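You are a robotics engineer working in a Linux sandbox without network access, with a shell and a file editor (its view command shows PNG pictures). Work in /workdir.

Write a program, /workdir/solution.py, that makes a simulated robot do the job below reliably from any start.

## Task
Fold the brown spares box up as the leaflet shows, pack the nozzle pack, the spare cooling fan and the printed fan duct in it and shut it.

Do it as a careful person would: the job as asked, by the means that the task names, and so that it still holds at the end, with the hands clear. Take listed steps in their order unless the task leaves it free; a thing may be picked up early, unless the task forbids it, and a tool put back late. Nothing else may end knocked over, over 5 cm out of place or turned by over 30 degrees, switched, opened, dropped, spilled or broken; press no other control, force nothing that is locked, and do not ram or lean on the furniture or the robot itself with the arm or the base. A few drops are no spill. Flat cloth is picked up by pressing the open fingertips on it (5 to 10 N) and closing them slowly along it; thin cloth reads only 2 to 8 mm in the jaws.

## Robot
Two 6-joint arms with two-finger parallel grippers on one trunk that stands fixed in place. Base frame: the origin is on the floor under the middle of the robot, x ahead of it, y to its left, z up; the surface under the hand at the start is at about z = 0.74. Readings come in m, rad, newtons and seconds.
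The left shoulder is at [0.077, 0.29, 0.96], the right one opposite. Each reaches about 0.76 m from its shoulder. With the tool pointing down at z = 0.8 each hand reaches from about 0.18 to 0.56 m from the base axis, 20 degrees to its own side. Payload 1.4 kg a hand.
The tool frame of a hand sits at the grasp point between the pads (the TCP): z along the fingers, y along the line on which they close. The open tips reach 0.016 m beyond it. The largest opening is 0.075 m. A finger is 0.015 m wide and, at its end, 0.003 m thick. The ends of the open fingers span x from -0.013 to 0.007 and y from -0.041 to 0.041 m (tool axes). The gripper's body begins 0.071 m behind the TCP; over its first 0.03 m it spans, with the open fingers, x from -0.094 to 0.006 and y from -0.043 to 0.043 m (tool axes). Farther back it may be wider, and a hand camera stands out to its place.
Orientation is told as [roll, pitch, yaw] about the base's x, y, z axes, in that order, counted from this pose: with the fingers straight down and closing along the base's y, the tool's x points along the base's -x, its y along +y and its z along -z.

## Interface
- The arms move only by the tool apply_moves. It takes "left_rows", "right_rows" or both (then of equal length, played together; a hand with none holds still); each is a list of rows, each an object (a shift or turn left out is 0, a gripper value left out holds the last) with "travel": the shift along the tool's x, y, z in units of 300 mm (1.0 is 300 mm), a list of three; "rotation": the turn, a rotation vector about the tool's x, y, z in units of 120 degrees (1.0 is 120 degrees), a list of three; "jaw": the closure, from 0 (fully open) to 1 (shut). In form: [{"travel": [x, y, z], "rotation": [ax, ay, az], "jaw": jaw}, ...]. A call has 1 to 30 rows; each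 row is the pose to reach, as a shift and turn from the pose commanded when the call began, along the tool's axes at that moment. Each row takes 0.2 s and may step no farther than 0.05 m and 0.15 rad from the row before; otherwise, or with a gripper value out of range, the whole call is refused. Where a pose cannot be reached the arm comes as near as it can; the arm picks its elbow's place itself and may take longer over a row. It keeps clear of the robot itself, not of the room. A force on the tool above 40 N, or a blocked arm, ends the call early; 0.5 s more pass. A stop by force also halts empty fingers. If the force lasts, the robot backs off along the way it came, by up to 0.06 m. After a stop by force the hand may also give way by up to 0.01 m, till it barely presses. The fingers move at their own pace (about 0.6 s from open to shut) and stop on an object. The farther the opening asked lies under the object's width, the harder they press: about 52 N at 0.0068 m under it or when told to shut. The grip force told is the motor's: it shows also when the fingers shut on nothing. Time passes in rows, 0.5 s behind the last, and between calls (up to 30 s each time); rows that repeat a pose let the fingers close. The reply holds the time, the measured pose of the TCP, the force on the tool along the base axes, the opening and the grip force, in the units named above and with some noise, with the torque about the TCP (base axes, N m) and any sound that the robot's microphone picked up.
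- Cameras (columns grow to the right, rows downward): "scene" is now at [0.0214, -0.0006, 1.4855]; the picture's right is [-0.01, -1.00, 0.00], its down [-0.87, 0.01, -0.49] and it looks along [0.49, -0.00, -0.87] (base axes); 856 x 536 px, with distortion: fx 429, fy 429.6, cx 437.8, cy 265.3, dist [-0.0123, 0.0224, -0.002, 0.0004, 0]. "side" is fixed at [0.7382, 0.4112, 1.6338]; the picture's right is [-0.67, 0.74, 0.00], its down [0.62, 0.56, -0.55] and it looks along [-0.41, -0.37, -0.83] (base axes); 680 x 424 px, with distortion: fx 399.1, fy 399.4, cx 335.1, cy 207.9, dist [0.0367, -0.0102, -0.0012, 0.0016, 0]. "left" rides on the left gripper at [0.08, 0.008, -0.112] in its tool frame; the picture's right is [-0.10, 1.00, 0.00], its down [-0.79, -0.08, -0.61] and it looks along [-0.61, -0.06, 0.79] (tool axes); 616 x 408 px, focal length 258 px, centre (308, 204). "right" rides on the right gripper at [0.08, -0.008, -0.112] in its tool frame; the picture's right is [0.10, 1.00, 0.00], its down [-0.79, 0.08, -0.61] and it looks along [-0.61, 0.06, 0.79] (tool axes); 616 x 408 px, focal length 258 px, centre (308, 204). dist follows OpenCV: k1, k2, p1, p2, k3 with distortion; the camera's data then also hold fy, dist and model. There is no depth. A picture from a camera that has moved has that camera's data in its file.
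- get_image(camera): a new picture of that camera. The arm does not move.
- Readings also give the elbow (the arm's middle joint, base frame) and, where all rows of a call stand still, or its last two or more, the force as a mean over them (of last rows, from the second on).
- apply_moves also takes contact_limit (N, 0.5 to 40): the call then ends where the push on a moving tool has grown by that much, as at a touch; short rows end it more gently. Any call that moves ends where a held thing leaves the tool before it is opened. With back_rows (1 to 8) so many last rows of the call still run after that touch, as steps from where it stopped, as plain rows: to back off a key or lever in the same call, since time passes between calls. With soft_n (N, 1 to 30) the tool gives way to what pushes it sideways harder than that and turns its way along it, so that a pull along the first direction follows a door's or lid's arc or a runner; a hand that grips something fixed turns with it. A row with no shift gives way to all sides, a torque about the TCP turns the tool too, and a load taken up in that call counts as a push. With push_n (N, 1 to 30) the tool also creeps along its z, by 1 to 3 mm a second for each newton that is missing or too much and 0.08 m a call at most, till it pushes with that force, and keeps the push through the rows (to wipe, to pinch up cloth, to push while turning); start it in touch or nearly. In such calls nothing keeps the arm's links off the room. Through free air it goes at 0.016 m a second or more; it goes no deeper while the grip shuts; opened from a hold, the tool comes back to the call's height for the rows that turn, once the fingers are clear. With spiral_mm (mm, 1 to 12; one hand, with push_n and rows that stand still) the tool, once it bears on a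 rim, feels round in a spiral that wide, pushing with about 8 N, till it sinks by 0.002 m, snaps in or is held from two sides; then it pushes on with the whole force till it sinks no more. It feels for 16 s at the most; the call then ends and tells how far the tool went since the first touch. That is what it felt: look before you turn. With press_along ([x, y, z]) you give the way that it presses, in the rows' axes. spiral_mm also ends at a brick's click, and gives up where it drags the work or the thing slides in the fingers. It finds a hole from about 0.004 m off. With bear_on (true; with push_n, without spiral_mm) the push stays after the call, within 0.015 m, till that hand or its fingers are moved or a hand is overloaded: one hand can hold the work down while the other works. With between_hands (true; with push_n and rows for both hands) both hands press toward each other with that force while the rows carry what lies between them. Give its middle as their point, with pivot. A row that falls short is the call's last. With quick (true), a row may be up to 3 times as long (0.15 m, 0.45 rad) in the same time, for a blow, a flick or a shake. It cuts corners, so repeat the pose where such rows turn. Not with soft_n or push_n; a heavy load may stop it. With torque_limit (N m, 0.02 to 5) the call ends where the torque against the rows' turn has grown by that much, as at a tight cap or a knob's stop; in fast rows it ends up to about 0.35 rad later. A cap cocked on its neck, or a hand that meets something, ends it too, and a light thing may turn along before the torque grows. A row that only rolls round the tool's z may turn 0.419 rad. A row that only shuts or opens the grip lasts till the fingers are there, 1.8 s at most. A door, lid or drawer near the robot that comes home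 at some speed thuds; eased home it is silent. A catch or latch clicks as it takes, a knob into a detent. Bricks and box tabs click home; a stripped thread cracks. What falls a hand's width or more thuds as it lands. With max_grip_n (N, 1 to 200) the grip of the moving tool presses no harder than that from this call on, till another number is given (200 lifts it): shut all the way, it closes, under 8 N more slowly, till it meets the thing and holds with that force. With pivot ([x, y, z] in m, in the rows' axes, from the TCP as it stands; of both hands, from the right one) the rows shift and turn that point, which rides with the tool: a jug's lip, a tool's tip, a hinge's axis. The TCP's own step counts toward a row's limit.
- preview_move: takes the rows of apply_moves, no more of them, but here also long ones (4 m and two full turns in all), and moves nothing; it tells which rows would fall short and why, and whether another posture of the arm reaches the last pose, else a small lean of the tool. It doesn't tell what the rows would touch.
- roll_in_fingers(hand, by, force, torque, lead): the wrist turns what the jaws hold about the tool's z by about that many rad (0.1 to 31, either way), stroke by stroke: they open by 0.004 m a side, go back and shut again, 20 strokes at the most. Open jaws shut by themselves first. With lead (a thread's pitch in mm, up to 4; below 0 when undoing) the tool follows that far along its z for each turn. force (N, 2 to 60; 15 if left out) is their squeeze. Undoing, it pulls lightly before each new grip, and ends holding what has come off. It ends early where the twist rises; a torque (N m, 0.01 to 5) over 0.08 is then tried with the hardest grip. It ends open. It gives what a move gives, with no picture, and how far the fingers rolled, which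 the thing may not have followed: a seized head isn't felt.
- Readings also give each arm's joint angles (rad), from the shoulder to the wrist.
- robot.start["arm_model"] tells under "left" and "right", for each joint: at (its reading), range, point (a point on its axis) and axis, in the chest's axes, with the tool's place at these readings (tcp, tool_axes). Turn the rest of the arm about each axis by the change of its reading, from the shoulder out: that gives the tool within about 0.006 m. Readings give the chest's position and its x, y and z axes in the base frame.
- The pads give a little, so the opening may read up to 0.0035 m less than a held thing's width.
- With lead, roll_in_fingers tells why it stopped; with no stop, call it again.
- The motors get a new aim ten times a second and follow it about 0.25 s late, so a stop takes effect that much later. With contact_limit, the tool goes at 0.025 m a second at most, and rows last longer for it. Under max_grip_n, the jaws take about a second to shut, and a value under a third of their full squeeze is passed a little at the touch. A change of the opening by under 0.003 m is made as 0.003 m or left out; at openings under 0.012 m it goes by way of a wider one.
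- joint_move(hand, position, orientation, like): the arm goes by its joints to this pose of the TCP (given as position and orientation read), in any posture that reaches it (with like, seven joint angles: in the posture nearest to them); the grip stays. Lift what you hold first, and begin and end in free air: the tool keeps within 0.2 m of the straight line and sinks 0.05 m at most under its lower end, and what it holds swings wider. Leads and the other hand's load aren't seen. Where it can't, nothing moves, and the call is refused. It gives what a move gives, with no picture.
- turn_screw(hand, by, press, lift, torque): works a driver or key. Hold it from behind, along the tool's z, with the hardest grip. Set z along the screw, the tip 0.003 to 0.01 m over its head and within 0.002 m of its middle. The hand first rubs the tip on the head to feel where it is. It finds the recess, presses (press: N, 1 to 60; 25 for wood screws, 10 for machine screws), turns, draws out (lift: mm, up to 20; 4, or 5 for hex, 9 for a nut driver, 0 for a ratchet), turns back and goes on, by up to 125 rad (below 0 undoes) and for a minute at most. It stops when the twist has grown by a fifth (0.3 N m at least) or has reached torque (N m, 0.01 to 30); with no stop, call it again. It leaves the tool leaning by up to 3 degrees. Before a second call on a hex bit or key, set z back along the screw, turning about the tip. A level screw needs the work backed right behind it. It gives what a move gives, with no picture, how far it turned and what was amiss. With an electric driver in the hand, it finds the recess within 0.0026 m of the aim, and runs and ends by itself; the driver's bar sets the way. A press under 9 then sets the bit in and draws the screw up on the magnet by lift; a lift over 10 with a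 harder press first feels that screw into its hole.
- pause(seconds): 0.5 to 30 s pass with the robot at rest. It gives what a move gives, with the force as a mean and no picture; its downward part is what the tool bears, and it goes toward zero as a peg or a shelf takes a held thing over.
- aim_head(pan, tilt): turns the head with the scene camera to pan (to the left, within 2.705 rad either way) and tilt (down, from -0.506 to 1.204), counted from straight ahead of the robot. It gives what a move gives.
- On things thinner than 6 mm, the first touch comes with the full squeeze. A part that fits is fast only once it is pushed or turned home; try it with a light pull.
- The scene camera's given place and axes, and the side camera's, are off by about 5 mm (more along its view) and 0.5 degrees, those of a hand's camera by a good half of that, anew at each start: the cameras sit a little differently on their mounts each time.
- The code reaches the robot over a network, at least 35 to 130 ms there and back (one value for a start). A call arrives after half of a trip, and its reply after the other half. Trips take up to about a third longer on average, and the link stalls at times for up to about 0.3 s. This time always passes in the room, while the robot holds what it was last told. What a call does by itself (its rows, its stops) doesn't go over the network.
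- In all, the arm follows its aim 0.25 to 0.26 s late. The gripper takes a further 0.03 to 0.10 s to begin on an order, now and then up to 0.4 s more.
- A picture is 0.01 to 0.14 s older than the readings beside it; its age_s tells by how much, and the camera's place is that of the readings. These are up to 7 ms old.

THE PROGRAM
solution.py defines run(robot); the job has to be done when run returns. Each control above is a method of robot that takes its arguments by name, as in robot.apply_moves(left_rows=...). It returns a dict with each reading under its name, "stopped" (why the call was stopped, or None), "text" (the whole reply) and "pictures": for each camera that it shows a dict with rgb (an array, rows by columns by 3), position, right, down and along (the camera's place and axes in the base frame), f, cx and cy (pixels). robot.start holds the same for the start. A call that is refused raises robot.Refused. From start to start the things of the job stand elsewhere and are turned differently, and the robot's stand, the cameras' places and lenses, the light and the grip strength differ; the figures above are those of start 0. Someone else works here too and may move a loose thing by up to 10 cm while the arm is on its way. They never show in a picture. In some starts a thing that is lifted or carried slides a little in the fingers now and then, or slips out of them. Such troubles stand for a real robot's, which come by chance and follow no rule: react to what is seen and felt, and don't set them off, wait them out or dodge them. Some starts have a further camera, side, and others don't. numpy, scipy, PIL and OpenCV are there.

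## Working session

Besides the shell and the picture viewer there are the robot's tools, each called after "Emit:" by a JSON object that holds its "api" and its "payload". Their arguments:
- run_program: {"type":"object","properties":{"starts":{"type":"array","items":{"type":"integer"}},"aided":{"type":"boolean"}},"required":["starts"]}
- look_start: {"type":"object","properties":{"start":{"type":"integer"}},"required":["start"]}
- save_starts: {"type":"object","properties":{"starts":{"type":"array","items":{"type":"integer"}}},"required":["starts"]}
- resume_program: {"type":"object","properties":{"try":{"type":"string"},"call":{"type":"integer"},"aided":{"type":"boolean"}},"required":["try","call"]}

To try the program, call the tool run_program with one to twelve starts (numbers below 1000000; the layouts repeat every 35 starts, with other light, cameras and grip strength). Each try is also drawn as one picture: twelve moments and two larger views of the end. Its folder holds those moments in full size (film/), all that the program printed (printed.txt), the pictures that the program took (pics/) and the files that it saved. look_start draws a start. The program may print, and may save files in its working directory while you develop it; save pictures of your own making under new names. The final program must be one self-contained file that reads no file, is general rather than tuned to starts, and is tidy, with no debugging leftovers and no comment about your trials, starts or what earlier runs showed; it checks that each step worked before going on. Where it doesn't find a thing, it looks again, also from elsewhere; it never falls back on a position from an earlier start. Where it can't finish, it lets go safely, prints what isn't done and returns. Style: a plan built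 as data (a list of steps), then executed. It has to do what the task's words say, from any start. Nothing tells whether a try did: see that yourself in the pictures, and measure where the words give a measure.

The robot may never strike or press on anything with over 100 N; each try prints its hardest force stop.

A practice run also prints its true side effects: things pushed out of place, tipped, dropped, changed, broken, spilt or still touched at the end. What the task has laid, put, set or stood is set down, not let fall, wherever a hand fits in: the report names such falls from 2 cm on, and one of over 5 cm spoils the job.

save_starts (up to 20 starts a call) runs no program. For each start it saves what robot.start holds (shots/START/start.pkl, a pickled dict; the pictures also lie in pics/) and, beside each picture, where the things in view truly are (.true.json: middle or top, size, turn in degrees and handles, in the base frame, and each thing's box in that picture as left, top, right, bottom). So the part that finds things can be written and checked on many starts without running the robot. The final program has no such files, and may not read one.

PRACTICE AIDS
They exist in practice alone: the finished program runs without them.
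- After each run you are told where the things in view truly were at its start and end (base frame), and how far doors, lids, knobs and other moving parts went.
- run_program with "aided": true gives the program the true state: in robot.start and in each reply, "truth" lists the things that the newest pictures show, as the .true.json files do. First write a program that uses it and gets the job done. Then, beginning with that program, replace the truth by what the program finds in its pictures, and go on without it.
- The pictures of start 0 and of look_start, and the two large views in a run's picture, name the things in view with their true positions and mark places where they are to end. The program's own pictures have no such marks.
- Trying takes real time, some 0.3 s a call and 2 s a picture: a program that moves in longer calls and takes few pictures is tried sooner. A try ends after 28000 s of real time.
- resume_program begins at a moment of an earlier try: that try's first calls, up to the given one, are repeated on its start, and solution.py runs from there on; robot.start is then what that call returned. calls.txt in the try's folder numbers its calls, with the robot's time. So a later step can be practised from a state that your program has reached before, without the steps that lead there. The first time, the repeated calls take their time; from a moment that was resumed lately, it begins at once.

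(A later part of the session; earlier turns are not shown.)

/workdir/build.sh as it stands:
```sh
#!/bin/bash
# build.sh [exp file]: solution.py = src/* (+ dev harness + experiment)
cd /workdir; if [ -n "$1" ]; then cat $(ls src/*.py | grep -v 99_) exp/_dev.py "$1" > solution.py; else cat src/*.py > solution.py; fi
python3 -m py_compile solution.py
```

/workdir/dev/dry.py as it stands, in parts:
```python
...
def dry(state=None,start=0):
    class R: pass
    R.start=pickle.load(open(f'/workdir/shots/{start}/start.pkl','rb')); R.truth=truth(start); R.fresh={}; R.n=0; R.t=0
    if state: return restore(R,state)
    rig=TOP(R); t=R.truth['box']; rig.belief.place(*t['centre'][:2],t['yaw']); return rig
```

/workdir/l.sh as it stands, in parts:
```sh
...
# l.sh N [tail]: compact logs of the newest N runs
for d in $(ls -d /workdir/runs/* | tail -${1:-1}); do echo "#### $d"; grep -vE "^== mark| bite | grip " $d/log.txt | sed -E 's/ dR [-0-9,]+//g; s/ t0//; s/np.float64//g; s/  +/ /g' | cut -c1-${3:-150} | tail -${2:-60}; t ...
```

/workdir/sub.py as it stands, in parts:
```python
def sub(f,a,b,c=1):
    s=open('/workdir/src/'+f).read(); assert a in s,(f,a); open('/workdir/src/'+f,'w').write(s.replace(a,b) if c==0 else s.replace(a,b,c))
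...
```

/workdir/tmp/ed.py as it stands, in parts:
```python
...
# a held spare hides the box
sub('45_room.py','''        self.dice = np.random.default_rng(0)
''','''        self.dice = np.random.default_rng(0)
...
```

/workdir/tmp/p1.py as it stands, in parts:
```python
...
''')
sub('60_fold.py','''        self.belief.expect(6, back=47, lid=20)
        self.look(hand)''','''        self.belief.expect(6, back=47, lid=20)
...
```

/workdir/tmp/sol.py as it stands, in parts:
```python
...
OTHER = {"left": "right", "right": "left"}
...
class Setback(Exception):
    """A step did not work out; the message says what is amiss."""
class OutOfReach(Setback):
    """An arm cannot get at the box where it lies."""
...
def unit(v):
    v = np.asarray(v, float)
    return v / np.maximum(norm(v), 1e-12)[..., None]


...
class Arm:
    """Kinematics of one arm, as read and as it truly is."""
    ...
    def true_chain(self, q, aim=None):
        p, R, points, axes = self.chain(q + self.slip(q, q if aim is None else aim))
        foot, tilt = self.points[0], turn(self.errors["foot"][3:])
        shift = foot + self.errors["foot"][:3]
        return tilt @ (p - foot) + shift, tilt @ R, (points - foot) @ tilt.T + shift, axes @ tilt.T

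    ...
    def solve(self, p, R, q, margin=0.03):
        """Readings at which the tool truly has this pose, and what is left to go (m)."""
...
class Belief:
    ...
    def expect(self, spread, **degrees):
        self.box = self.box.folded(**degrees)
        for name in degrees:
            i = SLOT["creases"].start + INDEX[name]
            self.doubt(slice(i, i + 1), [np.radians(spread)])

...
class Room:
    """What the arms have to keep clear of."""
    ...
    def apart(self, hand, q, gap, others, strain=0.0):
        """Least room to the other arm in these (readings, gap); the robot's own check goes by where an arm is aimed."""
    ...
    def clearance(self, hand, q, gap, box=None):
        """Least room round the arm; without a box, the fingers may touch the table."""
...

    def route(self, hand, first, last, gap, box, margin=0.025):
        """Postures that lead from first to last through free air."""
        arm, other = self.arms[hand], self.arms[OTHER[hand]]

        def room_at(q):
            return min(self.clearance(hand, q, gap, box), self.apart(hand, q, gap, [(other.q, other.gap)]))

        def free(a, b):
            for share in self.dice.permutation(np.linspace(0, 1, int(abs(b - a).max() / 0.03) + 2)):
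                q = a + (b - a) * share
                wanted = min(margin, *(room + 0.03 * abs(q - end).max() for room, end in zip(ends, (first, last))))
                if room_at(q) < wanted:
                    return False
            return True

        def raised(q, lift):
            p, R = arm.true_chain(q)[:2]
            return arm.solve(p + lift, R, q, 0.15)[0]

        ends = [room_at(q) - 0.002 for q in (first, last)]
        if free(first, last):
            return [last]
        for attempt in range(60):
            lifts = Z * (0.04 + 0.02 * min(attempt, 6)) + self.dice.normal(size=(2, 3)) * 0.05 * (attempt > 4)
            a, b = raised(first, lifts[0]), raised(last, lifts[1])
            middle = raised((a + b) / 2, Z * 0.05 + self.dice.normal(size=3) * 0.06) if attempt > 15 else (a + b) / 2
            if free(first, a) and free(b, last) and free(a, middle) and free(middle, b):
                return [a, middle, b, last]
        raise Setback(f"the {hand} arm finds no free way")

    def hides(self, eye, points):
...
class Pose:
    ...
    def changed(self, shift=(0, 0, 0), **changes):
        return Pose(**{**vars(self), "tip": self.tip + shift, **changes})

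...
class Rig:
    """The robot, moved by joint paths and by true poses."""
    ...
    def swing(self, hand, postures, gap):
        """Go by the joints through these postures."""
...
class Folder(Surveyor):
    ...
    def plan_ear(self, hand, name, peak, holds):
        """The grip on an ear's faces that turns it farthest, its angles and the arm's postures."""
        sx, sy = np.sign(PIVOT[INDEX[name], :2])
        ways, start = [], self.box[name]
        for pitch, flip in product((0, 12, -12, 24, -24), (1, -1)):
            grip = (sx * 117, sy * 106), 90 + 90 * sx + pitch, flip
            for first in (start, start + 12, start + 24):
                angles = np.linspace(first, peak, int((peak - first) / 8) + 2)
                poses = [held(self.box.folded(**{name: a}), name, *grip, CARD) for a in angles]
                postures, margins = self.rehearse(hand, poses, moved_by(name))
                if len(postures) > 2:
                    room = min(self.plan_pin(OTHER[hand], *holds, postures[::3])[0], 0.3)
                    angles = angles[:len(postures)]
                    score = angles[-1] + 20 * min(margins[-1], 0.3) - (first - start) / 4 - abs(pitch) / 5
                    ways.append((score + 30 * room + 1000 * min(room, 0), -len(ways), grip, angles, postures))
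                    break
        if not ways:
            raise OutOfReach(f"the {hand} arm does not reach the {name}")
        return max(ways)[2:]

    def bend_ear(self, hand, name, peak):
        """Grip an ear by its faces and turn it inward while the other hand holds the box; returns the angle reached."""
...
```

```bash
cd /workdir && cat > tmp/t.py <<'E'
import sys; sys.path.insert(0,'dev')
from dry import *
import sol
orig=Room.route
def route(self,hand,first,last,gap,box,margin=0.025):
    arm,other=self.arms[hand],self.arms[OTHER[hand]]
    t=time.time()
    try: r=orig(self,hand,first,last,gap,box); print('route ok',hand,len(r),round(time.time()-t,1)); return r
    except Setback:
        print('FAIL',hand,gap,round(time.time()-t,1))
        for q in (first,last):
            p,R=arm.true_chain(q)[:2]
            if abs(p[1])>.4: continue
            print(' end',np.round(p,3),np.round(q,2))
            for lift in ((0,0,0),(0,0,.04),(0,0,.08),(0,0,.12),-0.05*R[:,2],-0.1*R[:,2],(0,-.05,.03),(0,-.1,.05),(0,-.2,.08)):
                a=arm.solve(p+lift,R,q,0.15)[0]
                print('   ',np.round(lift,2),round(self.clearance(hand,a,gap,box),3),round(self.apart(hand,a,gap,[(other.q,other.gap)]),3),round(abs(a-q).max(),2))
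        raise
Room.route=route
Arm.straining0=Arm.straining
_j=Rig.joint_path
Rig.joint_path=lambda s,h,P:_j(s,h,[p.changed(force=(0,0,0),torque=(0,0,0)) for p in P])
for st in ('093_start108:11','093_start109:11','093_start111:11','093_start87:11'):
  for a in (None,26,50,76):
    rig=dry(st); print('##',st,a)
    try:
        if a: rig.belief.expect(2,fearR=a)
        rig.bend_ear('left','fearR',155)
    except Setback as e: print(e)
E
python3 tmp/t.py | sed 's/np.float64//' | head -120
```

```text
## 093_start108:11 None
  bend fearR 117,-106,192,1 [ -6. 140.]
route ok left 4 0.1
  pin (((-72.0), -100, 1.4), 135, -35, 15) 0.56
route ok right 4 0.6
route ok right 4 0.2
## 093_start108:11 26
  bend fearR 117,-106,180,1 [ 26. 155.]
route ok left 4 0.1
  pin (((-72.0), -100, 1.4), 135, -45, 15) 0.24
route ok right 4 0.7
route ok right 4 0.2
## 093_start108:11 50
  bend fearR 117,-106,180,1 [ 50. 155.]
route ok left 4 0.1
  pin (((-72.0), -100, 1.4), 135, -45, 15) 0.25
FAIL right 0.075 1.4
 end [0.334 0.098 0.796] [ 1.    0.59  1.96 -0.06  1.38 -1.24]
    [0 0 0] 0.017 0.014 0.0
    [0.   0.   0.04] 0.036 -0.0 0.14
    [0.   0.   0.08] 0.068 0.002 0.28
    [0.   0.   0.12] 0.101 0.017 0.43
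    [-0.01 -0.03  0.04] 0.033 -0.006 0.18
    [-0.02 -0.06  0.08] 0.069 0.001 0.36
    [ 0.   -0.05  0.03] 0.03 -0.006 0.19
    [ 0.   -0.1   0.05] 0.071 0.019 0.36
    [ 0.   -0.2   0.08] 0.082 0.098 0.66
the right arm finds no free way
## 093_start108:11 76
  bend fearR 117,-106,180,1 [ 76. 155.]
route ok left 1 0.0
  pin (((-72.0), -100, 1.4), 135, -45, 15) 0.26
FAIL right 0.075 1.3
 end [0.334 0.098 0.796] [ 1.    0.59  1.96 -0.06  1.38 -1.24]
    [0 0 0] 0.017 -0.001 0.0
    [0.   0.   0.04] 0.036 -0.03 0.14
    [0.   0.   0.08] 0.068 -0.037 0.28
    [0.   0.   0.12] 0.101 -0.028 0.43
    [-0.01 -0.03  0.04] 0.033 -0.008 0.18
    [-0.02 -0.06  0.08] 0.069 0.008 0.36
    [ 0.   -0.05  0.03] 0.03 0.003 0.19
    [ 0.   -0.1   0.05] 0.071 0.04 0.36
    [ 0.   -0.2   0.08] 0.082 0.138 0.66
the right arm finds no free way
## 093_start109:11 None
  bend fearR 117,-106,192,1 [ -5. 147.]
route ok left 4 0.1
  pin (((-72.0), -100, 1.4), 135, -35, 15) 0.56
route ok right 4 0.5
route ok right 4 0.2
## 093_start109:11 26
  bend fearR 117,-106,180,1 [ 26. 155.]
route ok left 4 0.1
  pin (((-72.0), -100, 1.4), 135, -45, 15) 0.25
route ok right 4 0.3
route ok right 4 0.2
## 093_start109:11 50
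  bend fearR 117,-106,180,1 [ 50. 155.]
route ok left 1 0.1
  pin (((-72.0), -100, 1.4), 135, -45, 15) 0.26
FAIL right 0.0749 1.3
 end [0.34  0.101 0.796] [ 1.03  0.61  1.92 -0.05  1.43 -1.27]
    [0 0 0] 0.016 0.017 0.0
    [0.   0.   0.04] 0.035 0.002 0.14
    [0.   0.   0.08] 0.067 0.003 0.28
    [0.   0.   0.12] 0.101 0.017 0.42
    [-0.01 -0.03  0.04] 0.033 -0.003 0.18
    [-0.02 -0.06  0.08] 0.075 0.003 0.36
    [ 0.   -0.05  0.03] 0.031 -0.002 0.2
    [ 0.   -0.1   0.05] 0.072 0.017 0.37
    [ 0.   -0.2   0.08] 0.088 0.094 0.67
the right arm finds no free way
## 093_start109:11 76
  bend fearR 117,-106,180,1 [ 76. 155.]
route ok left 1 0.0
  pin (((-72.0), -100, 1.4), 135, -45, 15) 0.28
FAIL right 0.0749 1.3
 end [0.34  0.101 0.796] [ 1.03  0.61  1.92 -0.05  1.43 -1.27]
    [0 0 0] 0.016 0.0 0.0
    [0.   0.   0.04] 0.035 -0.034 0.14
    [0.   0.   0.08] 0.067 -0.036 0.28
    [0.   0.   0.12] 0.101 -0.03 0.42
    [-0.01 -0.03  0.04] 0.033 -0.013 0.18
    [-0.02 -0.06  0.08] 0.075 0.001 0.36
    [ 0.   -0.05  0.03] 0.031 -0.001 0.2
    [ 0.   -0.1   0.05] 0.072 0.035 0.37
    [ 0.   -0.2   0.08] 0.088 0.134 0.67
the right arm finds no free way
## 093_start111:11 None
  bend fearR 117,-106,180,1 [ -0. 155.]
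route ok left 4 0.1
  pin (((-72.0), -100, 1.4), 135, -35, 15) 0.56
route ok right 4 0.5
FAIL right 0.075 0.3
 end [0.331 0.089 0.823] [ 1.04  0.56  1.81  0.27  1.48 -1.27]
    [0 0 0] 0.027 0.021 0.0
    [0.   0.   0.04] 0.059 0.007 0.14
    [0.   0.   0.08] 0.096 0.006 0.28
    [0.   0.   0.12] 0.104 0.0 0.43
    [-0.01 -0.02  0.04] 0.068 0.027 0.16
    [-0.02 -0.04  0.09] 0.089 0.045 0.3
    [ 0.   -0.05  0.03] 0.064 0.042 0.2
    [ 0.   -0.1   0.05] 0.079 0.082 0.37
    [ 0.   -0.2   0.08] 0.096 0.178 0.67
the right arm finds no free way
## 093_start111:11 26
  bend fearR 117,-106,180,1 [ 26. 155.]
route ok left 4 0.1
  pin (((-72.0), -100, 1.4), 135, -35, 15) 0.56
route ok right 4 0.4
FAIL right 0.075 0.3
 end [0.331 0.089 0.823] [ 1.04  0.56  1.81  0.27  1.48 -1.27]
    [0 0 0] 0.027 0.021 0.0
    [0.   0.   0.04] 0.059 0.007 0.14
    [0.   0.   0.08] 0.096 0.006 0.28
    [0.   0.   0.12] 0.104 0.0 0.43
    [-0.01 -0.02  0.04] 0.068 0.027 0.16
    [-0.02 -0.04  0.09] 0.089 0.045 0.3
    [ 0.   -0.05  0.03] 0.064 0.042 0.2
    [ 0.   -0.1   0.05] 0.079 0.082 0.37
```

```bash
cd /workdir && grep -h "  bend " runs/08[5-9]_*/log.txt runs/09[0-3]_*/log.txt | sed -E 's/\[ *-?[0-9]+\. +/[/' | sort | uniq -c; grep -h "  bend " runs/08[5-9]_*/log.txt runs/09[0-3]_*/log.txt | grep -E "bearR|fearR" | sed -E 's/.*(.earR).*\[ *(-?[0-9]+)\..*/\1 \2/' | sort -k1,1 -k2,2n | awk '{a[$1]=a[$1]" "$2} END{for(k in a)print k,a[k]}'; grep -n "go_to_posture\|\.route(" src/*.py
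```

```text
     43   bend bearL -117,106,0,-1 [155.]
     43   bend bearR 117,106,180,-1 [155.]
      1   bend bearR 117,106,192,-1 [155.]
      1   bend bearR 117,106,204,-1 [155.]
     43   bend fearL -117,-106,-12,1 [155.]
      5   bend fearL -117,-106,-24,1 [155.]
      2   bend fearR 117,-106,180,-1 [54.]
     59   bend fearR 117,-106,180,1 [155.]
      3   bend fearR 117,-106,192,1 [147.]
bearR  -26 -26 -24 -24 -23 -22 -22 -21 -21 -20 -18 -18 -18 -16 -16 -15 -14 -12 -12 -10 -10 -9 -8 -8 -8 -8 -7 -7 -6 -6 -6 -6 -5 -5 -5 -5 -5 -5 -4 -4 -3 -3 1 10 19
fearR  -32 -32 -8 -7 -6 -6 -6 -6 -5 -5 -5 -5 -5 -5 -4 -3 -3 -3 -3 -3 -2 -2 -1 -0 1 1 1 1 1 1 2 3 3 3 3 4 5 5 5 5 6 6 7 7 7 7 23 24 26 26 26 26 72 76 76 76 76 76 76 79 80 80 80 80
src/50_rig.py:213:        self.go_to_posture(hand, q, pose.gap)
src/50_rig.py:216:    def go_to_posture(self, hand, q, gap):
src/50_rig.py:218:        way = self.room.route(hand, arm.wanted, q, max(gap, arm.gap), self.box)
```

```bash
cd /workdir && cat > tmp/p.py <<'E'
from sub import *
sub('60_fold.py',"for first in (start, start + 12, start + 24):","for first in start + np.array([0, 12, 24, 30, 36]):")
sub('45_room.py','''        ends = [room_at(q) - 0.002 for q in (first, last)]
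        if free(first, last):
            return [last]
        for attempt in range(60):
            lifts = Z * (0.04 + 0.02 * min(attempt, 6)) + self.dice.normal(size=(2, 3)) * 0.05 * (attempt > 4)
            a, b = raised(first, lifts[0]), raised(last, lifts[1])
            middle = raised((a + b) / 2, Z * 0.05 + self.dice.normal(size=3) * 0.06) if attempt > 15 else (a + b) / 2
            if free(first, a) and free(b, last) and free(a, middle) and free(middle, b):
                return [a, middle, b, last]
        raise Setback(f"the {hand} arm finds no free way")
''','''        def exits(end):
            homeward = unit(arm.points[0] * Y)
            for attempt in range(120):
                aside = 0.05 * (self.dice.normal(size=3) + homeward * (attempt % 3)) * (attempt > 4)
                q = raised(end, Z * (0.04 + 0.02 * (attempt % 7)) + aside)
                if free(end, q):
                    yield q

        ends = [room_at(q) - 0.002 for q in (first, last)]
        if free(first, last):
            return [last]
        for attempt, a, b in zip(range(60), exits(first), exits(last)):
            for middle in [(a + b) / 2] + [raised((a + b) / 2, self.dice.normal(0.05 * Z, 0.06))] * (attempt > 4):
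                if free(a, middle) and free(middle, b):
                    return [a, middle, b, last]
        return None
''')
sub('45_room.py','''    def route(self, hand, first, last, gap, box, margin=0.025):
        """Postures that lead from first to last through free air."""''','''    def route(self, hand, first, last, gap, box, margin):
        """Postures that lead from first to last through free air, or None."""''')
sub('50_rig.py','''        way = self.room.route(hand, arm.wanted, q, max(gap, arm.gap), self.box)
        self.swing(hand, way, gap)
''','''        narrow = arm.gap if hand == self.room.laden else min(gap, arm.gap)
        for width, margin in ((max(gap, arm.gap), 0.025), (narrow, 0.015), (narrow, 0.005)):
            way = self.room.route(hand, arm.wanted, q, width, self.box, margin)
            if way:
                break
        else:
            raise OutOfReach(f"the {hand} arm finds no free way")
        self.swing(hand, way, min(gap, width))
        if gap > width:
            self.swing(hand, [q], gap)
''')
E
PYTHONPATH=. python3 tmp/p.py; ./build.sh exp/e8.py; grep -n "laden" src/*.py
cat > tmp/t.py <<'E'
import sys; sys.path.insert(0,'dev')
from dry import *
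import sol
orig=Room.route
def route(self,hand,first,last,gap,box,margin):
    t=time.time(); r=orig(self,hand,first,last,gap,box,margin); print(f'<{hand[0]} {margin} {r and len(r)} {time.time()-t:.1f}>',end=' '); return r
Room.route=route
sol.log=lambda *a:print(*a,end=' ')
_j=Rig.joint_path
Rig.joint_path=lambda s,h,P:_j(s,h,[p.changed(force=(0,0,0),torque=(0,0,0)) for p in P])
for st in ('093_start108:11','093_start109:11','093_start111:11','093_start87:11'):
  for a in (None,26,50,76):
    rig=dry(st); print('\n##',st,a,end=' ')
    try:
        if a: rig.belief.expect(2,fearR=a)
        rig.bend_ear('left','fearR',155)
    except Setback as e: print(e)
E
python3 tmp/t.py | sed 's/np.float64//' | head -120
```

```text
src/45_room.py:51:        self.laden = None      # the hand that holds a spare
src/45_room.py:116:            radii = np.r_[RADII, arm.gap / 2 * (hand == self.laden)]
src/50_rig.py:218:        narrow = arm.gap if hand == self.room.laden else min(gap, arm.gap)
src/70_pack.py:131:            self.room.laden = hand
src/70_pack.py:135:                self.room.laden = None

## 093_start108:11 None   bend fearR 117,-106,180,1 [ -0. 155.] <l 0.025 4 0.1>   pin (((-72.0), -100, 1.4), 135, -45, 15) 0.22 <r 0.025 4 0.7> <r 0.025 4 0.1> 
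## 093_start108:11 26   bend fearR 117,-106,180,1 [ 26. 155.] <l 0.025 4 0.1>   pin (((-72.0), -100, 1.4), 135, -45, 15) 0.24 <r 0.025 4 0.2> <r 0.025 4 0.1> 
## 093_start108:11 50   bend fearR 117,-106,180,1 [ 50. 155.] <l 0.025 4 0.1>   pin (((-72.0), -100, 1.4), 135, -45, 15) 0.25 <r 0.025 None 0.5> <r 0.015 4 0.4> <r 0.025 4 0.2> 
## 093_start108:11 76   bend fearR 117,-106,180,1 [ 76. 155.] <l 0.025 1 0.1>   pin (((-72.0), -100, 1.4), 135, -45, 15) 0.26 <r 0.025 4 0.3> <r 0.025 4 0.2> 
## 093_start109:11 None   bend fearR 117,-106,180,1 [  1. 155.] <l 0.025 4 0.1>   pin (((-72.0), -100, 1.4), 135, -45, 15) 0.24 <r 0.025 4 0.7> <r 0.025 4 0.2> 
## 093_start109:11 26   bend fearR 117,-106,180,1 [ 26. 155.] <l 0.025 4 0.1>   pin (((-72.0), -100, 1.4), 135, -45, 15) 0.25 <r 0.025 4 0.5> <r 0.025 4 0.2> 
## 093_start109:11 50   bend fearR 117,-106,180,1 [ 50. 155.] <l 0.025 1 0.1>   pin (((-72.0), -100, 1.4), 135, -45, 15) 0.26 <r 0.025 None 0.6> <r 0.015 4 0.6> <r 0.025 4 0.2> 
## 093_start109:11 76   bend fearR 117,-106,180,1 [ 76. 155.] <l 0.025 1 0.1>   pin (((-72.0), -100, 1.4), 135, -45, 15) 0.28 <r 0.025 4 0.3> <r 0.025 4 0.2> 
## 093_start111:11 None   bend fearR 117,-106,180,1 [ -0. 155.] <l 0.025 4 0.1>   pin (((-72.0), -100, 1.4), 135, -35, 15) 0.56 <r 0.025 4 0.5> <r 0.025 4 0.2> 
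## 093_start111:11 26   bend fearR 117,-106,180,1 [ 26. 155.] <l 0.025 4 0.1>   pin (((-72.0), -100, 1.4), 135, -35, 15) 0.56 <r 0.025 4 0.6> <r 0.025 4 0.1> 
## 093_start111:11 50   bend fearR 117,-106,180,1 [ 50. 155.] <l 0.025 4 0.1>   pin (((-72.0), -100, 1.4), 135, -35, 15) 0.56 <r 0.025 4 0.4> <r 0.025 4 0.1> 
## 093_start111:11 76   bend fearR 117,-106,180,1 [ 76. 155.] <l 0.025 1 0.1>   pin (((-72.0), -100, 1.4), 135, -35, 15) 0.56 <r 0.025 4 0.1> <r 0.025 4 0.2> 
## 093_start87:11 None   bend fearR 117,-106,180,1 [  4. 155.] <l 0.025 4 0.1>   pin (((-72.0), -100, 1.4), 135, -45, 15) 0.39 <r 0.025 4 0.5> <r 0.025 4 0.2> 
## 093_start87:11 26   bend fearR 117,-106,180,1 [ 26. 155.] <l 0.025 4 0.1>   pin (((-72.0), -100, 1.4), 135, -45, 15) 0.36 <r 0.025 4 0.2> <r 0.025 4 0.1> 
## 093_start87:11 50   bend fearR 117,-106,180,1 [ 50. 155.] <l 0.025 4 0.1>   pin (((-72.0), -100, 1.4), 135, -45, 15) 0.37 <r 0.025 None 1.6> <r 0.015 4 0.1> <r 0.025 4 0.2> 
## 093_start87:11 76   bend fearR 117,-106,180,1 [ 76. 155.] <l 0.025 4 0.1>   pin (((-72.0), -100, 1.4), 135, -45, 15) 0.39 <r 0.025 4 0.2> <r 0.025 4 0.2> 
```

```bash
cd /workdir && cat src/70_pack.py
```

```text
# ---------------------------------------------------------------- packing

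# Place on the box's floor (mm), and the yaws in the box that suit each spare.
BERTHS = {FAN: ((31, 35), (0, 90, 180, 270)), DUCT: ((-31, 35), (0, 90, 180, 270)), PACK: ((0, -19), (0, 180))}
HOLD = 12             # newtons with which a spare is gripped


def grip_on(name, foot, yaw, side, pitch, play=0.0, skew=0.0, short=0.0):
    """The fingertips at a spare's foot or short of it, closing along its y (side 0, 180) or its x (side 90, 270)."""
    width = np.ptp(SPARES[name], axis=0)[0 if side % 180 else 1]
    if name == DUCT and side % 180:
        foot, width = foot + about(Z, yaw) @ (0, 0.014, 0), 0.028
    facing = about(Z, yaw + side + skew)
    return Pose(foot + facing @ (-short, 0, 0.006 * sin(-pitch)), facing @ about(Y, pitch) @ DOWN,
                min(width + play, OPEN))


def above(pose, height=0.06):
    return pose.changed(height * (Z - 0.4 * pose.R[:, 2]))


class Packer(Folder):
    """Puts the spares in the box."""

    def berths(self, name):
        """Where in the box a spare is to lie: at its own place, or the nearest one that is free."""
        wanted, yaws = BERTHS[name]
        outline = SPARES[name][SPARES[name][:, 2] == 0] * 1000
        rim = np.vstack([outline, (outline + np.roll(outline, 1, 0)) / 2, [[0, 0, 0]]])

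        def cost(place):
            points = np.array([self.box.at(*point) for point in rim + (*place, 8)])
            room = min([0.007] + [block_distance(points, *self.room.blocks[other]).min() for other in self.stowed])
            return norm(np.subtract(place, wanted)) / 1000 - 20 * room

        length, width = outline.max(0)[:2]
        grid = product(np.linspace(length - 55, 55 - length, 9), np.linspace(width - 45, 35, 11))
        place = min([wanted, *grid], key=cost)
        return [(self.box.at(*place, 1.4), self.box.yaw + yaw) for yaw in yaws]

    def halts(self, hand):
        """Free places within easy reach where a spare can be set down to be gripped anew."""
        shoulder, places = self.arms[hand].points[0], []
        for radius, bearing in product((0.42, 0.47, 0.37), range(-15, 46, 6)):
            foot = self.ground(shoulder + about(Z, bearing * -np.sign(shoulder[1])) @ X * radius)
            rim = foot + 0.045 * np.array([(cos(a), sin(a), 0.1) for a in range(0, 360, 45)])
            level = all(self.ground(point)[2] == foot[2] for point in rim) and rim[:, 0].min() > self.table_edge
            room = [block_distance(foot, *block) for key, block in self.room.blocks.items() if key != "board"]
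            if level and min(self.box.distance(foot), *room) > 0.06:
                places += [(foot, bearing * -np.sign(shoulder[1]) + yaw) for yaw in range(0, 360, 90)]
        return places[:16]

    def best_setting(self, hand, name, side, pitch, places):
        """How well, where among places and at what pitch a spare gripped in this way can be set down."""
        def worth(way):
            pose = grip_on(name, *places[way[0]], side, way[1], 0.008)
            ease = self.ease(hand, [above(pose, 0.07), pose.changed(0.006 * Z)], ())
            return min(ease, 0.2) + 1 - (way[1] - pitch) / 60 if ease else 0

        way = max(product(range(len(places)), (pitch, pitch + 12)), key=worth)
        return worth(way), *way

    def plan_move(self, hand, name, places, skews=(0,), short=0.0):
        """Side, pitch, skew and shortfall of the grip that takes a spare to one of the places most easily, or None."""
        ways = []
        for side, pitch, skew in product((0, 90, 180, 270), (-15, -30, -45, -52), skews):
            pose = grip_on(name, *self.spares[name], side, pitch, 0.024, skew, short)
            ease = self.ease(hand, [above(pose), pose.changed(0.006 * Z)], ())
            setting = ease and self.best_setting(hand, name, side, pitch, places)[0]
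            if setting:
                narrow = name == DUCT and side % 180 > 0
                score = min(ease, 0.2) + setting + pitch / 400 - abs(skew) / 200 + 0.05 * narrow
                ways.append((score, side, pitch, skew, short))
        log('  move',name,fm(max(ways),1,3) if ways else None)
        return max(ways)[1:] if ways else None

    def sight(self, hand, name, near):
        """Find a spare by the hand's camera, one in the box from high above; returns how much higher it seems."""
        inside = self.box.distance(near) < 0.01
        if inside:
            self.view(hand)
        camera = self.look(hand) if inside else self.picture(hand)
        if not self.find_spare(name, camera, near, 0.14, 0.001):
            raise Setback(f"the {name} is not where it should be")
        return 0.0 if inside else self.range_spare(name, camera)

    def take_spare(self, hand, name):
        """Grip a spare and lift it; returns whether it is gripped squarely."""
        for _ in range(4):
            self.room.blocks.pop(name, None)
            grip = self.plan_move(hand, name, self.berths(name))
            for short in (0.0, 0.008, 0.016, 0.03):
                grip = grip or self.plan_move(hand, name, self.halts(hand), (0, 20, -20), short)
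            if not grip:
                raise Setback(f"the {hand} arm does not reach the {name}")
            (side, pitch, skew, short), (foot, yaw) = grip, self.spares[name]
            self.go(hand, above(grip_on(name, foot, yaw, side, pitch, 0.05, skew, short)))
            rise = self.sight(hand, name, foot)
            found, turned = self.spares[name]
            turned = (turned - yaw + ALIKE[name] / 2) % ALIKE[name] - ALIKE[name] / 2
            if norm(found - foot) < (0.005 if short else 0.025) and abs(turned) < 20:
                break
        else:
            raise Setback(f"the {name} does not stay in one place")
        self.room.blocks.pop(name)
        pose = partial(grip_on, name, found + 0.7 * rise * Z, yaw + turned, side, pitch, skew=skew, short=short)
        wide = pose(0.026)
        self.follow(0.005, **{hand: [above(wide), above(wide, 0.03)] + [wide.changed(z * Z) for z in (0.004, -0.001)]})
        trace('down',self,hand)
        self.follow(0.003, HOLD, 0.02, **{hand: [pose(-0.008)] * 4})
        trace('shut',self,hand)
        if self.arms[hand].gap < pose(-0.014).gap:
            raise Setback(f"the fingers have missed the {name}")
        self.carrying = name, side, pitch
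        self.follow(0.006, HOLD, OPEN, **{hand: [pose(-0.008).changed(0.015 * Z), above(pose(-0.008))]})
        trace('lifted',self,hand)
        return not (skew or short)

    def set_spare_down(self, hand, find_places):
        """Set the spare in the fingers down at one of the places that find_places gives, if the arm can."""
        (name, side, pitch), places = self.carrying, find_places()
        worth, choice, pitch = self.best_setting(hand, name, side, pitch, places)
        if not worth:
            return False

        def pose(play):
            return grip_on(name, *places[choice], side, pitch, play)

        self.go(hand, above(pose(0), 0.07).changed(gap=0.0))
        if self.box.distance(pose(0).tip) < 0.01:
            self.room.laden = hand
            try:
                self.look(hand)
            finally:
                self.room.laden = None
            places = find_places()
        if self.arms[hand].gap < 0.012:
            raise Slipped(f"the {name} has left the fingers")
        there = pose(-0.008)
        clear = there.changed(-0.3 * max(0, (places[choice][0] - self.box.p) @ self.box.R[:, 1]) * self.box.R[:, 1])
        self.follow(0.005, HOLD, OPEN, **{hand: [above(clear, 0.065), clear.changed(0.025 * Z),
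                                                 there.changed(0.006 * Z), there.changed(-0.002 * Z)]})
        trace('set',self,hand)
        loose, self.carrying = pose(0).changed(gap=min(self.arms[hand].gap + 0.01, OPEN)), None
        self.follow(0.002, **{hand: [loose] * 3})
        self.follow(0.005, **{hand: [above(loose, 0.02), above(loose, 0.07)]})
        self.note_spare(name, *places[choice])
        trace('off',self,hand)
        return True

    def spot_of(self, foot):
        """The point of the box's floor (mm) that is nearest to a point in the room."""
        return np.r_[(foot - self.box.p) @ self.box.R[:, :2] * 1000, 1.4]

    def packed(self, name):
        """Whether a spare lies in the box, clear of where the wings and the flap will be."""
        foot, yaw = self.spares[name]
        corners = (SPARES[name] @ about(Z, yaw).T + foot - self.box.p) @ self.box.R
        if abs(corners[:, 0]).max() < 0.076 and corners[:, 1].min() > -0.057 and corners[:, 1].max() < 0.082:
            self.stowed[name] = self.spot_of(foot), yaw - self.box.yaw
        return name in self.stowed

    def nudge(self, hand, name):
        """Drag a spare that lies in the box toward its place, with the shut fingertips pressed on its top."""
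        (foot, yaw), berth = self.spares[name], self.berths(name)[0][0]
        self.room.blocks.pop(name, None)
        self.park(OTHER[hand])
        self.pin(hand, [(*self.spot_of(foot)[:2], 1.4 + 1000 * SPARES[name][:, 2].max())], 4, (0, -15, 15))
        shift = np.clip((berth - foot) * (1, 1, 0), -0.02, 0.02)
        self.follow(0.004, **{hand: self.goal[hand].changed(shift, force=2 * unit(shift) - 4 * Z)})
        trace('nudged',self,hand)
        self.unpin(hand)
        self.park(hand)
        self.note_spare(name, foot + shift, yaw)
        self.belief.loosen(0.006, 2)

    def carry(self, hand, name):
        """Take a spare to the box, or else to where it can be gripped better."""
        squarely = self.carrying or self.take_spare(hand, name)
        if not (squarely and self.set_spare_down(hand, partial(self.berths, name))
                or self.set_spare_down(hand, partial(self.halts, hand))):
            raise Setback(f"the {hand} arm finds no place for the {name}")

    def pack(self, hand, name):
        for attempt in range(5):
            spot = self.spot_of(self.spares[name][0])
            if self.carrying or (abs(spot[:2]) > (85, 68)).any():
                self.carry(hand, name)
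            elif (spot[1] > BERTHS[name][0][1] - 20 or attempt > 2) and self.packed(name):
                return
            else:
                self.nudge(OTHER[hand], name)
            self.sight(hand, name, self.spares[name][0])
        if not self.packed(name):
            raise Setback(f"the {name} is not in the box")
```

```bash
cd /workdir && grep -n "\.grip\b" src/*.py; cat final.py; cat src/20_arm.py | sed -n 1,154p
```

```text
src/20_arm.py:51:        self.grip = reply[self.hand + "_grip_force"]
#!/usr/bin/env python3
"""final.py [out]: src/* without the dev calls -> solution.py"""
import glob,re,sys,ast
text=''.join(open(f).read() for f in sorted(glob.glob('/workdir/src/*.py')))
lines=[l for l in text.split('\n') if not re.match(r'\s*(log|trace|seen_log|setback_log)\(',l)]
text=re.sub(r'\n{4,}','\n\n\n','\n'.join(lines)).rstrip()+'\n'
ast.parse(text); open(sys.argv[1] if len(sys.argv)>1 else '/workdir/solution.py','w').write(text)
print(len(text.split('\n')),'lines; longest',max(map(len,text.split('\n'))),'; over 120:',sum(len(l)>120 for l in text.split('\n')))
# ---------------------------------------------------------------- arms

JOINTS = [0, 1, 3, 4, 5, 6]                       # of the seven told, the third is fixed
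SERVO = np.array([80, 80, 80, 10, 10, 10.0])      # N m per rad
REACH = 0.016                                     # fingertips beyond the TCP
OPEN = 0.075

# What is estimated of an arm, with its spread at the outset.
ERRORS = {
    "zero": np.radians([1.5, 1.5, 1.5, 2, 2, 2]),                 # joint zeros
    "foot": np.array([0.007, 0.007, 0.005, 0.01, 0.01, 0.01]),    # place of the arm's foot
    "mount": np.array([0.003, 0.003, 0.003, 0.006, 0.006, 0.006]),  # hand camera
    "flex": np.array([1e-6, 0.0007, 0.0015, 0.004, 0.006, 1e-6]),   # rad per N m between motor and link
    "play": np.array([0.002, 0.0015, 0.0015, 0.003, 0.004, 0.004]),  # the rest, valid near one posture
}
USUAL_FLEX = np.array([0.001, 0.001, 0.0012, 0.012, 0.012, 0.012])
FRICTION = np.array([0.0032, 0.0062, 0.0055, 0.004, 0.0038, 0.0038])    # rad by which a joint trails
BACKLASH = np.array([0.003, 0, 0, 0, 0.001, 0.0005])


def damped(J, error):
    """A bounded least-squares step of the joints."""
    step = np.linalg.solve(J.T @ J + 5e-5 * np.eye(6), J.T @ error)
    return step * 0.4 / max(0.4, abs(step).max())


class Arm:
    """Kinematics of one arm, as read and as it truly is."""

    def __init__(self, hand, start):
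        model, chest = start["arm_model"][hand], np.array(start["chest position"], float)
        self.hand = hand
        self.rest = np.array(model["at"])[JOINTS]
        self.limits = np.array(model["range"])[JOINTS].T
        self.points = np.array(model["point"])[JOINTS] + chest
        self.axes = unit(np.array(model["axis"])[JOINTS])
        self.tcp, self.tool = np.array(model["tcp"]) + chest, squared_up(model["tool_axes"])
        self.skews = np.array([skew(a) for a in self.axes])
        self.errors = {name: np.zeros(6) for name in ERRORS}
        p, R = read_pose(start, hand)
        camera = Camera(start["pictures"][hand])
        self.eye, self.eye_axes = R.T @ (camera.p - p), R.T @ camera.R
        self.read(start)
        self.aim_at(self.q, self.told)
        self.adrift = False          # a stop leaves the commanded pose known only roughly

    def read(self, reply):
        self.q = np.array(reply[self.hand + "_joint angles"])[JOINTS]
        self.told = read_pose(reply, self.hand)
        self.gap = reply[self.hand + "_finger_gap"]
        self.grip = reply[self.hand + "_grip_force"]
        self.force = np.array(reply[self.hand + "_contact_force"])

    def aim_at(self, q, told):
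        self.wanted, self.aim, self.aim_pose, self.lead = q, q, told, np.zeros(6)

    def rows(self, path):
        """Rows that take the joints along the path, each aimed ahead by what its friction holds back."""
        (origin, axes), rows, self.aims = self.aim_pose, [], []
        for q, gap in path:
            self.lead = np.clip(self.lead + 2.5 * (q - self.wanted), -FRICTION, FRICTION)
            self.wanted, self.aim = q, np.clip(q + self.lead, self.limits[0] + 0.005, self.limits[1] - 0.005)
            p, R = self.aim_pose = self.chain(self.aim)[:2]
            self.aims.append((self.wanted, self.aim, self.aim_pose))
            rows.append({"travel": (axes.T @ (p - origin) / 0.3).tolist(),
                         "rotation": (rotvec(axes.T @ R) / np.radians(120)).tolist(),
                         "jaw": float(np.clip(1 - gap / OPEN, 0, 1))})
        return rows

    def facing(self, bearing):
        """An easy posture with the arm turned this way (rad)."""
        here = np.arctan2(*np.cross(self.axes[1], Z)[1::-1])
        first = self.rest[0] + (bearing - here) * np.sign(self.axes[0, 2])
        return np.array([first, 0.4, 1.4, 1.3, 1.57, 0.0])

    def chain(self, q):
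        """TCP, tool axes, joint points and joint axes by the model alone."""
        d = (q - self.rest)[:, None, None]
        steps = np.eye(3) + np.sin(d) * self.skews + (1 - np.cos(d)) * self.skews @ self.skews
        R, t, points, axes = np.eye(3), np.zeros(3), np.empty((6, 3)), np.empty((6, 3))
        for i in range(6):
            points[i], axes[i] = R @ self.points[i] + t, R @ self.axes[i]
            R = R @ steps[i]
            t = points[i] - R @ self.points[i]
        return R @ self.tcp + t, R @ self.tool, points, axes

    @staticmethod
    def jacobian(point, points, axes):
        r = point - points
        sweep = axes[:, [1, 2, 0]] * r[:, [2, 0, 1]] - axes[:, [2, 0, 1]] * r[:, [1, 2, 0]]
        return np.vstack([sweep.T, axes.T])

    def weight(self, q):
        """Torque of the arm's own weight on each joint."""
        _, R, at, axes = self.chain(q)
        places = np.array([at[0], (at[1] + at[2]) / 2, (at[2] + at[3]) / 2, (at[3] + at[4]) / 2, at[5],
                           at[5] + 0.04 * R[:, 2]])
        weights = 9.81 * np.array([0, 1.47, 0.98, 0.47, 0.4, 0.6])
        borne = np.cumsum(weights[::-1])[::-1, None]
        lever = np.cumsum((places * weights[:, None])[::-1], 0)[::-1] - borne * at
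        return axes[:, 1] * lever[:, 0] - axes[:, 0] * lever[:, 1]

    def load(self, q, aim):
        return self.weight(q) - SERVO * (aim - q)

    def slip(self, q, aim):
        """How far the links stand from their motors."""
        e = self.errors
        slack = BACKLASH * np.tanh((aim - q) / 0.002)
        return e["zero"] + e["play"] + (USUAL_FLEX + e["flex"]) * self.load(q, aim) - slack

    def true_chain(self, q, aim=None):
        p, R, points, axes = self.chain(q + self.slip(q, q if aim is None else aim))
        foot, tilt = self.points[0], turn(self.errors["foot"][3:])
        shift = foot + self.errors["foot"][:3]
        return tilt @ (p - foot) + shift, tilt @ R, (points - foot) @ tilt.T + shift, axes @ tilt.T

    def pose(self):
        return self.true_chain(self.q, self.aim)[:2]

    def solve(self, p, R, q, margin=0.03):
        """Readings at which the tool truly has this pose, and what is left to go (m)."""
        foot, tilt = self.points[0], turn(self.errors["foot"][3:])
        p, R = tilt.T @ (p - foot - self.errors["foot"][:3]) + foot, tilt.T @ R
        low, high = self.limits[0] + margin, self.limits[1] - margin
        for _ in range(2):
            slip, last = self.slip(q, q), np.inf
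            for _ in range(30):
                here, axes_here, points, axes = self.chain(q + slip)
                error = np.r_[p - here, 0.2 * rotvec(R @ axes_here.T)]
                left = norm(error)
                if left < 5e-5 or abs(last - left) < 1e-5:
                    break
                J = self.jacobian(here, points, axes) * np.array([1, 1, 1, 0.2, 0.2, 0.2])[:, None]
                step = damped(J, error)
                stuck = (q <= low) & (step < 0) | (q >= high) & (step > 0)
                if stuck.any():
                    step = damped(J * ~stuck, error)
                q, last = np.clip(q + step, low, high), left
            if left > 0.01:
                break
        return q, left

    def straining(self, q, point, force, torque):
        """How far beyond q to aim so that the tool exerts this force at point, and this torque."""
        _, _, points, axes = self.true_chain(q)
        return self.jacobian(point, points, axes).T @ np.r_[force, torque] * (1 / SERVO + USUAL_FLEX)

    def stiffness(self, point):
        """Force per shift at a point of the tool."""
        J = self.jacobian(point, *self.true_chain(self.q)[2:])[:3]
        return np.linalg.inv(J * (1 / SERVO + USUAL_FLEX) @ J.T)
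```

```bash
cd /workdir && cat > tmp/p.py <<'E'
from sub import *
sub('50_rig.py',"arm.gap if hand == self.room.laden else min(gap, arm.gap)","arm.gap if arm.grip > 3 and gap < arm.gap else min(gap, arm.gap)")
sub('50_rig.py',"arm.gap if arm.grip > 3 and gap < arm.gap else min(gap, arm.gap)","arm.gap if arm.grip > 3 else min(gap, arm.gap)")
E
PYTHONPATH=. python3 tmp/p.py; ./build.sh exp/e8.py; grep -n "\.force\b" src/*.py | grep -v "pose\|goal" ; ./lg.sh 093_start87 212 262 200
```

```text
src/20_arm.py:52:        self.force = np.array(reply[self.hand + "_contact_force"])
src/50_rig.py:8:        self.force, self.torque = np.array(force, float), np.array(torque, float)
src/50_rig.py:126:                                norm(a.force - b.force) * step / 4) / step
== mark 17 call 264 t=863
-- 18 roll the front wall over till its tabs click @264
 pin ((0, 150, 1.4), 0, 15, 0) 0.7
 look 266 l 265/312 1,1,-0 [2/2] 
267 pinned l:-2,151,1 e -2,1,-0 F -0,0,14 g0/41 | box -10,-4,1 y0 
 staple (1, 0, -45) 0.6728479113559929
 look 269 r 174/225 -2,4,-2 [1/2] top=-12/1 inner=104/93
274 wall -0.7,0.1,-0.2 r:-16,-99,37 e -1,1,1 F 1,-0,1 g35/1 | box -10,-2,1 y0 inner=112 front=52
277 wall -1.4,-0.2,0.9 r:-16,-91,40 e -1,-1,-1 F -0,-2,-2 g35/0 | box -10,-2,1 y0 inner=109 front=62 fearL=94
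281 wall -0.1,1.5,-0.1 r:-17,-81,41 e -2,-1,-2 F 2,-1,-1 g35/1 | box -10,-2,1 y0 inner=101 front=77 fearL=92
285 wall 1.2,2.8,-1.0 r:-16,-72,43 e -1,-1,-1 F -1,-5,-1 g35/1 | box -10,-2,1 y0 inner=93 front=90
286 tuck r:-14,-38,39 e 1,4,3 F -1,-1,4 g34/1 | box -10,-2,-0 y0 inner=123 top=7 fearL=90
288 close r:-14,-61,30 e 1,5,12 F 0,5,7 g11/46 | box -10,-2,1 y0 inner=126 top=45 sideL=87
290 squeeze r:-15,-63,28 e 0,3,10 F -1,0,5 g8/45 | box -10,-2,1 y0 inner=122 top=57
292 loose r:-14,-62,24 e 1,4,10 F -0,1,3 g14/2 | box -8,-2,1 y0 top=47
 press (62, 50, 22) 0.7369246092572348
 look 294 l 250/287 -2,-0,0 [23/23] 
299 press 22 l:61,-62,52 e -1,2,1 F -1,1,24 g0/41 | r:-13,-63,24 e 2,4,10 F -1,-0,3 g14/1 | box -9,-2,1 y0 inner=100 top=72 fearR=90
302 press 26 l:60,-62,53 e -2,1,2 F 2,1,28 g0/40 | r:-14,-63,23 e 1,3,9 F -2,-3,3 g12/10 | box -9,-2,-0 y0 inner=104 top=70
 >> 303 stopped in row 5 (right hand): the held thing left the tool; the commanded pose is now the measured one
 >> 305 stopped in row 7 (right hand): the held thing left the tool; the commanded pose is now the measured one
307 press 26 l:57,-52,31 e -5,12,-20 F -1,-3,26 g0/40 | r:-12,-65,20 e 0,-0,0 F -0,-1,-0 g10/4 | box -7,-3,1 y-1 inner=120 top=58
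313 press 22 l:64,-59,31 e 7,13,-20 F 1,-2,23 g0/40 | r:-15,-66,15 e 0,0,1 F -0,-1,1 g14/1 | box -6,-8,6 y-3 t4 top=54
 >> 314 stopped in row 6 (right hand): the held thing left the tool; the commanded pose is now the measured one
317 press 28 l:60,-59,29 e 2,13,-22 F -2,-2,25 g0/39 | r:-13,-70,15 e 2,-4,1 F -1,-2,1 g9/8 | box -7,-7,7 y-2 t4 top=60
323 press 22 l:61,-65,50 e -2,1,-1 F -2,1,23 g0/40 | r:-15,-68,16 e 0,-1,2 F -1,-2,1 g14/0 | box -6,-9,-0 y-1 inner=109 top=70
326 press 28 l:63,-57,35 e 0,9,-16 F -1,-1,27 g0/40 | r:-15,-69,16 e 0,-2,2 F -0,-0,-0 g9/8 | box -5,-8,1 y-2 inner=118 top=62
329 press 32 l:62,-55,29 e -1,11,-22 F -3,-2,32 g0/40 | r:-14,-70,15 e 2,-4,1 F -0,-1,0 g9/4 | box -4,-7,2 y-2 t1 inner=120 top=59
332 off l:59,45,117 e -2,-1,-2 F 3,-0,-0 g0/41 | r:-12,-86,74 e 1,-2,-1 F 0,-0,-1 g75/0 | box -6,-19,1 y-1 inner=83 top=35 fearL=86 front=54
 look 337 l 386/433 -6,15,-1 [7/7] 
!! SETBACK the tabs are not in their slots lock_roll
337 at l:-62,101,220 e 1,1,-0 F 1,0,0 g75/0 | r:-121,-606,235 e -2,-1,-3 F -2,-1,-0 g75/0 | box -11,-3,0 y-1 
 box 0.94 413,126,740 1
 look 344 l 403/450 -1,1,-0 [7/7] 
 look 345 l 401/448 -0,-0,0 [7/7] 
 pin ((0, 150, 1.4), 0, 15, 0) 0.7
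 look 352 l 248/307 1,-2,1 [0/0] 
353 pinned l:-1,151,2 e -1,1,1 F 0,-2,12 g0/40 | box -11,-4,1 y-1 
 staple (1, 0, -45) 0.6514756071751502
 look 355 r 208/260 -2,0,1 [8/8] 
357 wall 0.0,0.0,0.0 r:-15,-99,37 e 0,-0,-1 F 0,-0,-0 g34/0 | box -12,-4,1 y-1 
361 wall -0.2,1.3,0.1 r:-14,-90,41 e 1,-0,-0 F -1,-1,-1 g34/0 | box -12,-4,2 y-1 t1 front=63 fearL=97
365 wall 0.9,2.8,-1.4 r:-15,-80,44 e 0,0,0 F -1,-3,2 g34/1 | box -12,-4,2 y-1 t1 inner=80 front=80
369 wall 0.1,3.0,-0.4 r:-16,-74,41 e -1,-3,-2 F -0,-2,-2 g34/2 | box -12,-4,1 y-1 t1 front=90 fearL=93 sideL=83
370 tuck r:-24,-41,26 e -9,2,-11 F -1,-0,2 g34/0 | box -12,-4,1 y-1 fearL=89 inner=107 front=89 top=41 sideL=86
372 close r:-30,-65,7 e -15,2,-11 F 1,4,2 g10/8 | box -12,-4,1 y-1 front=91 inner=122 top=57 sideL=88
374 squeeze r:-31,-65,8 e -16,2,-10 F -1,1,1 g8/52 | box -12,-4,1 y-1 
```

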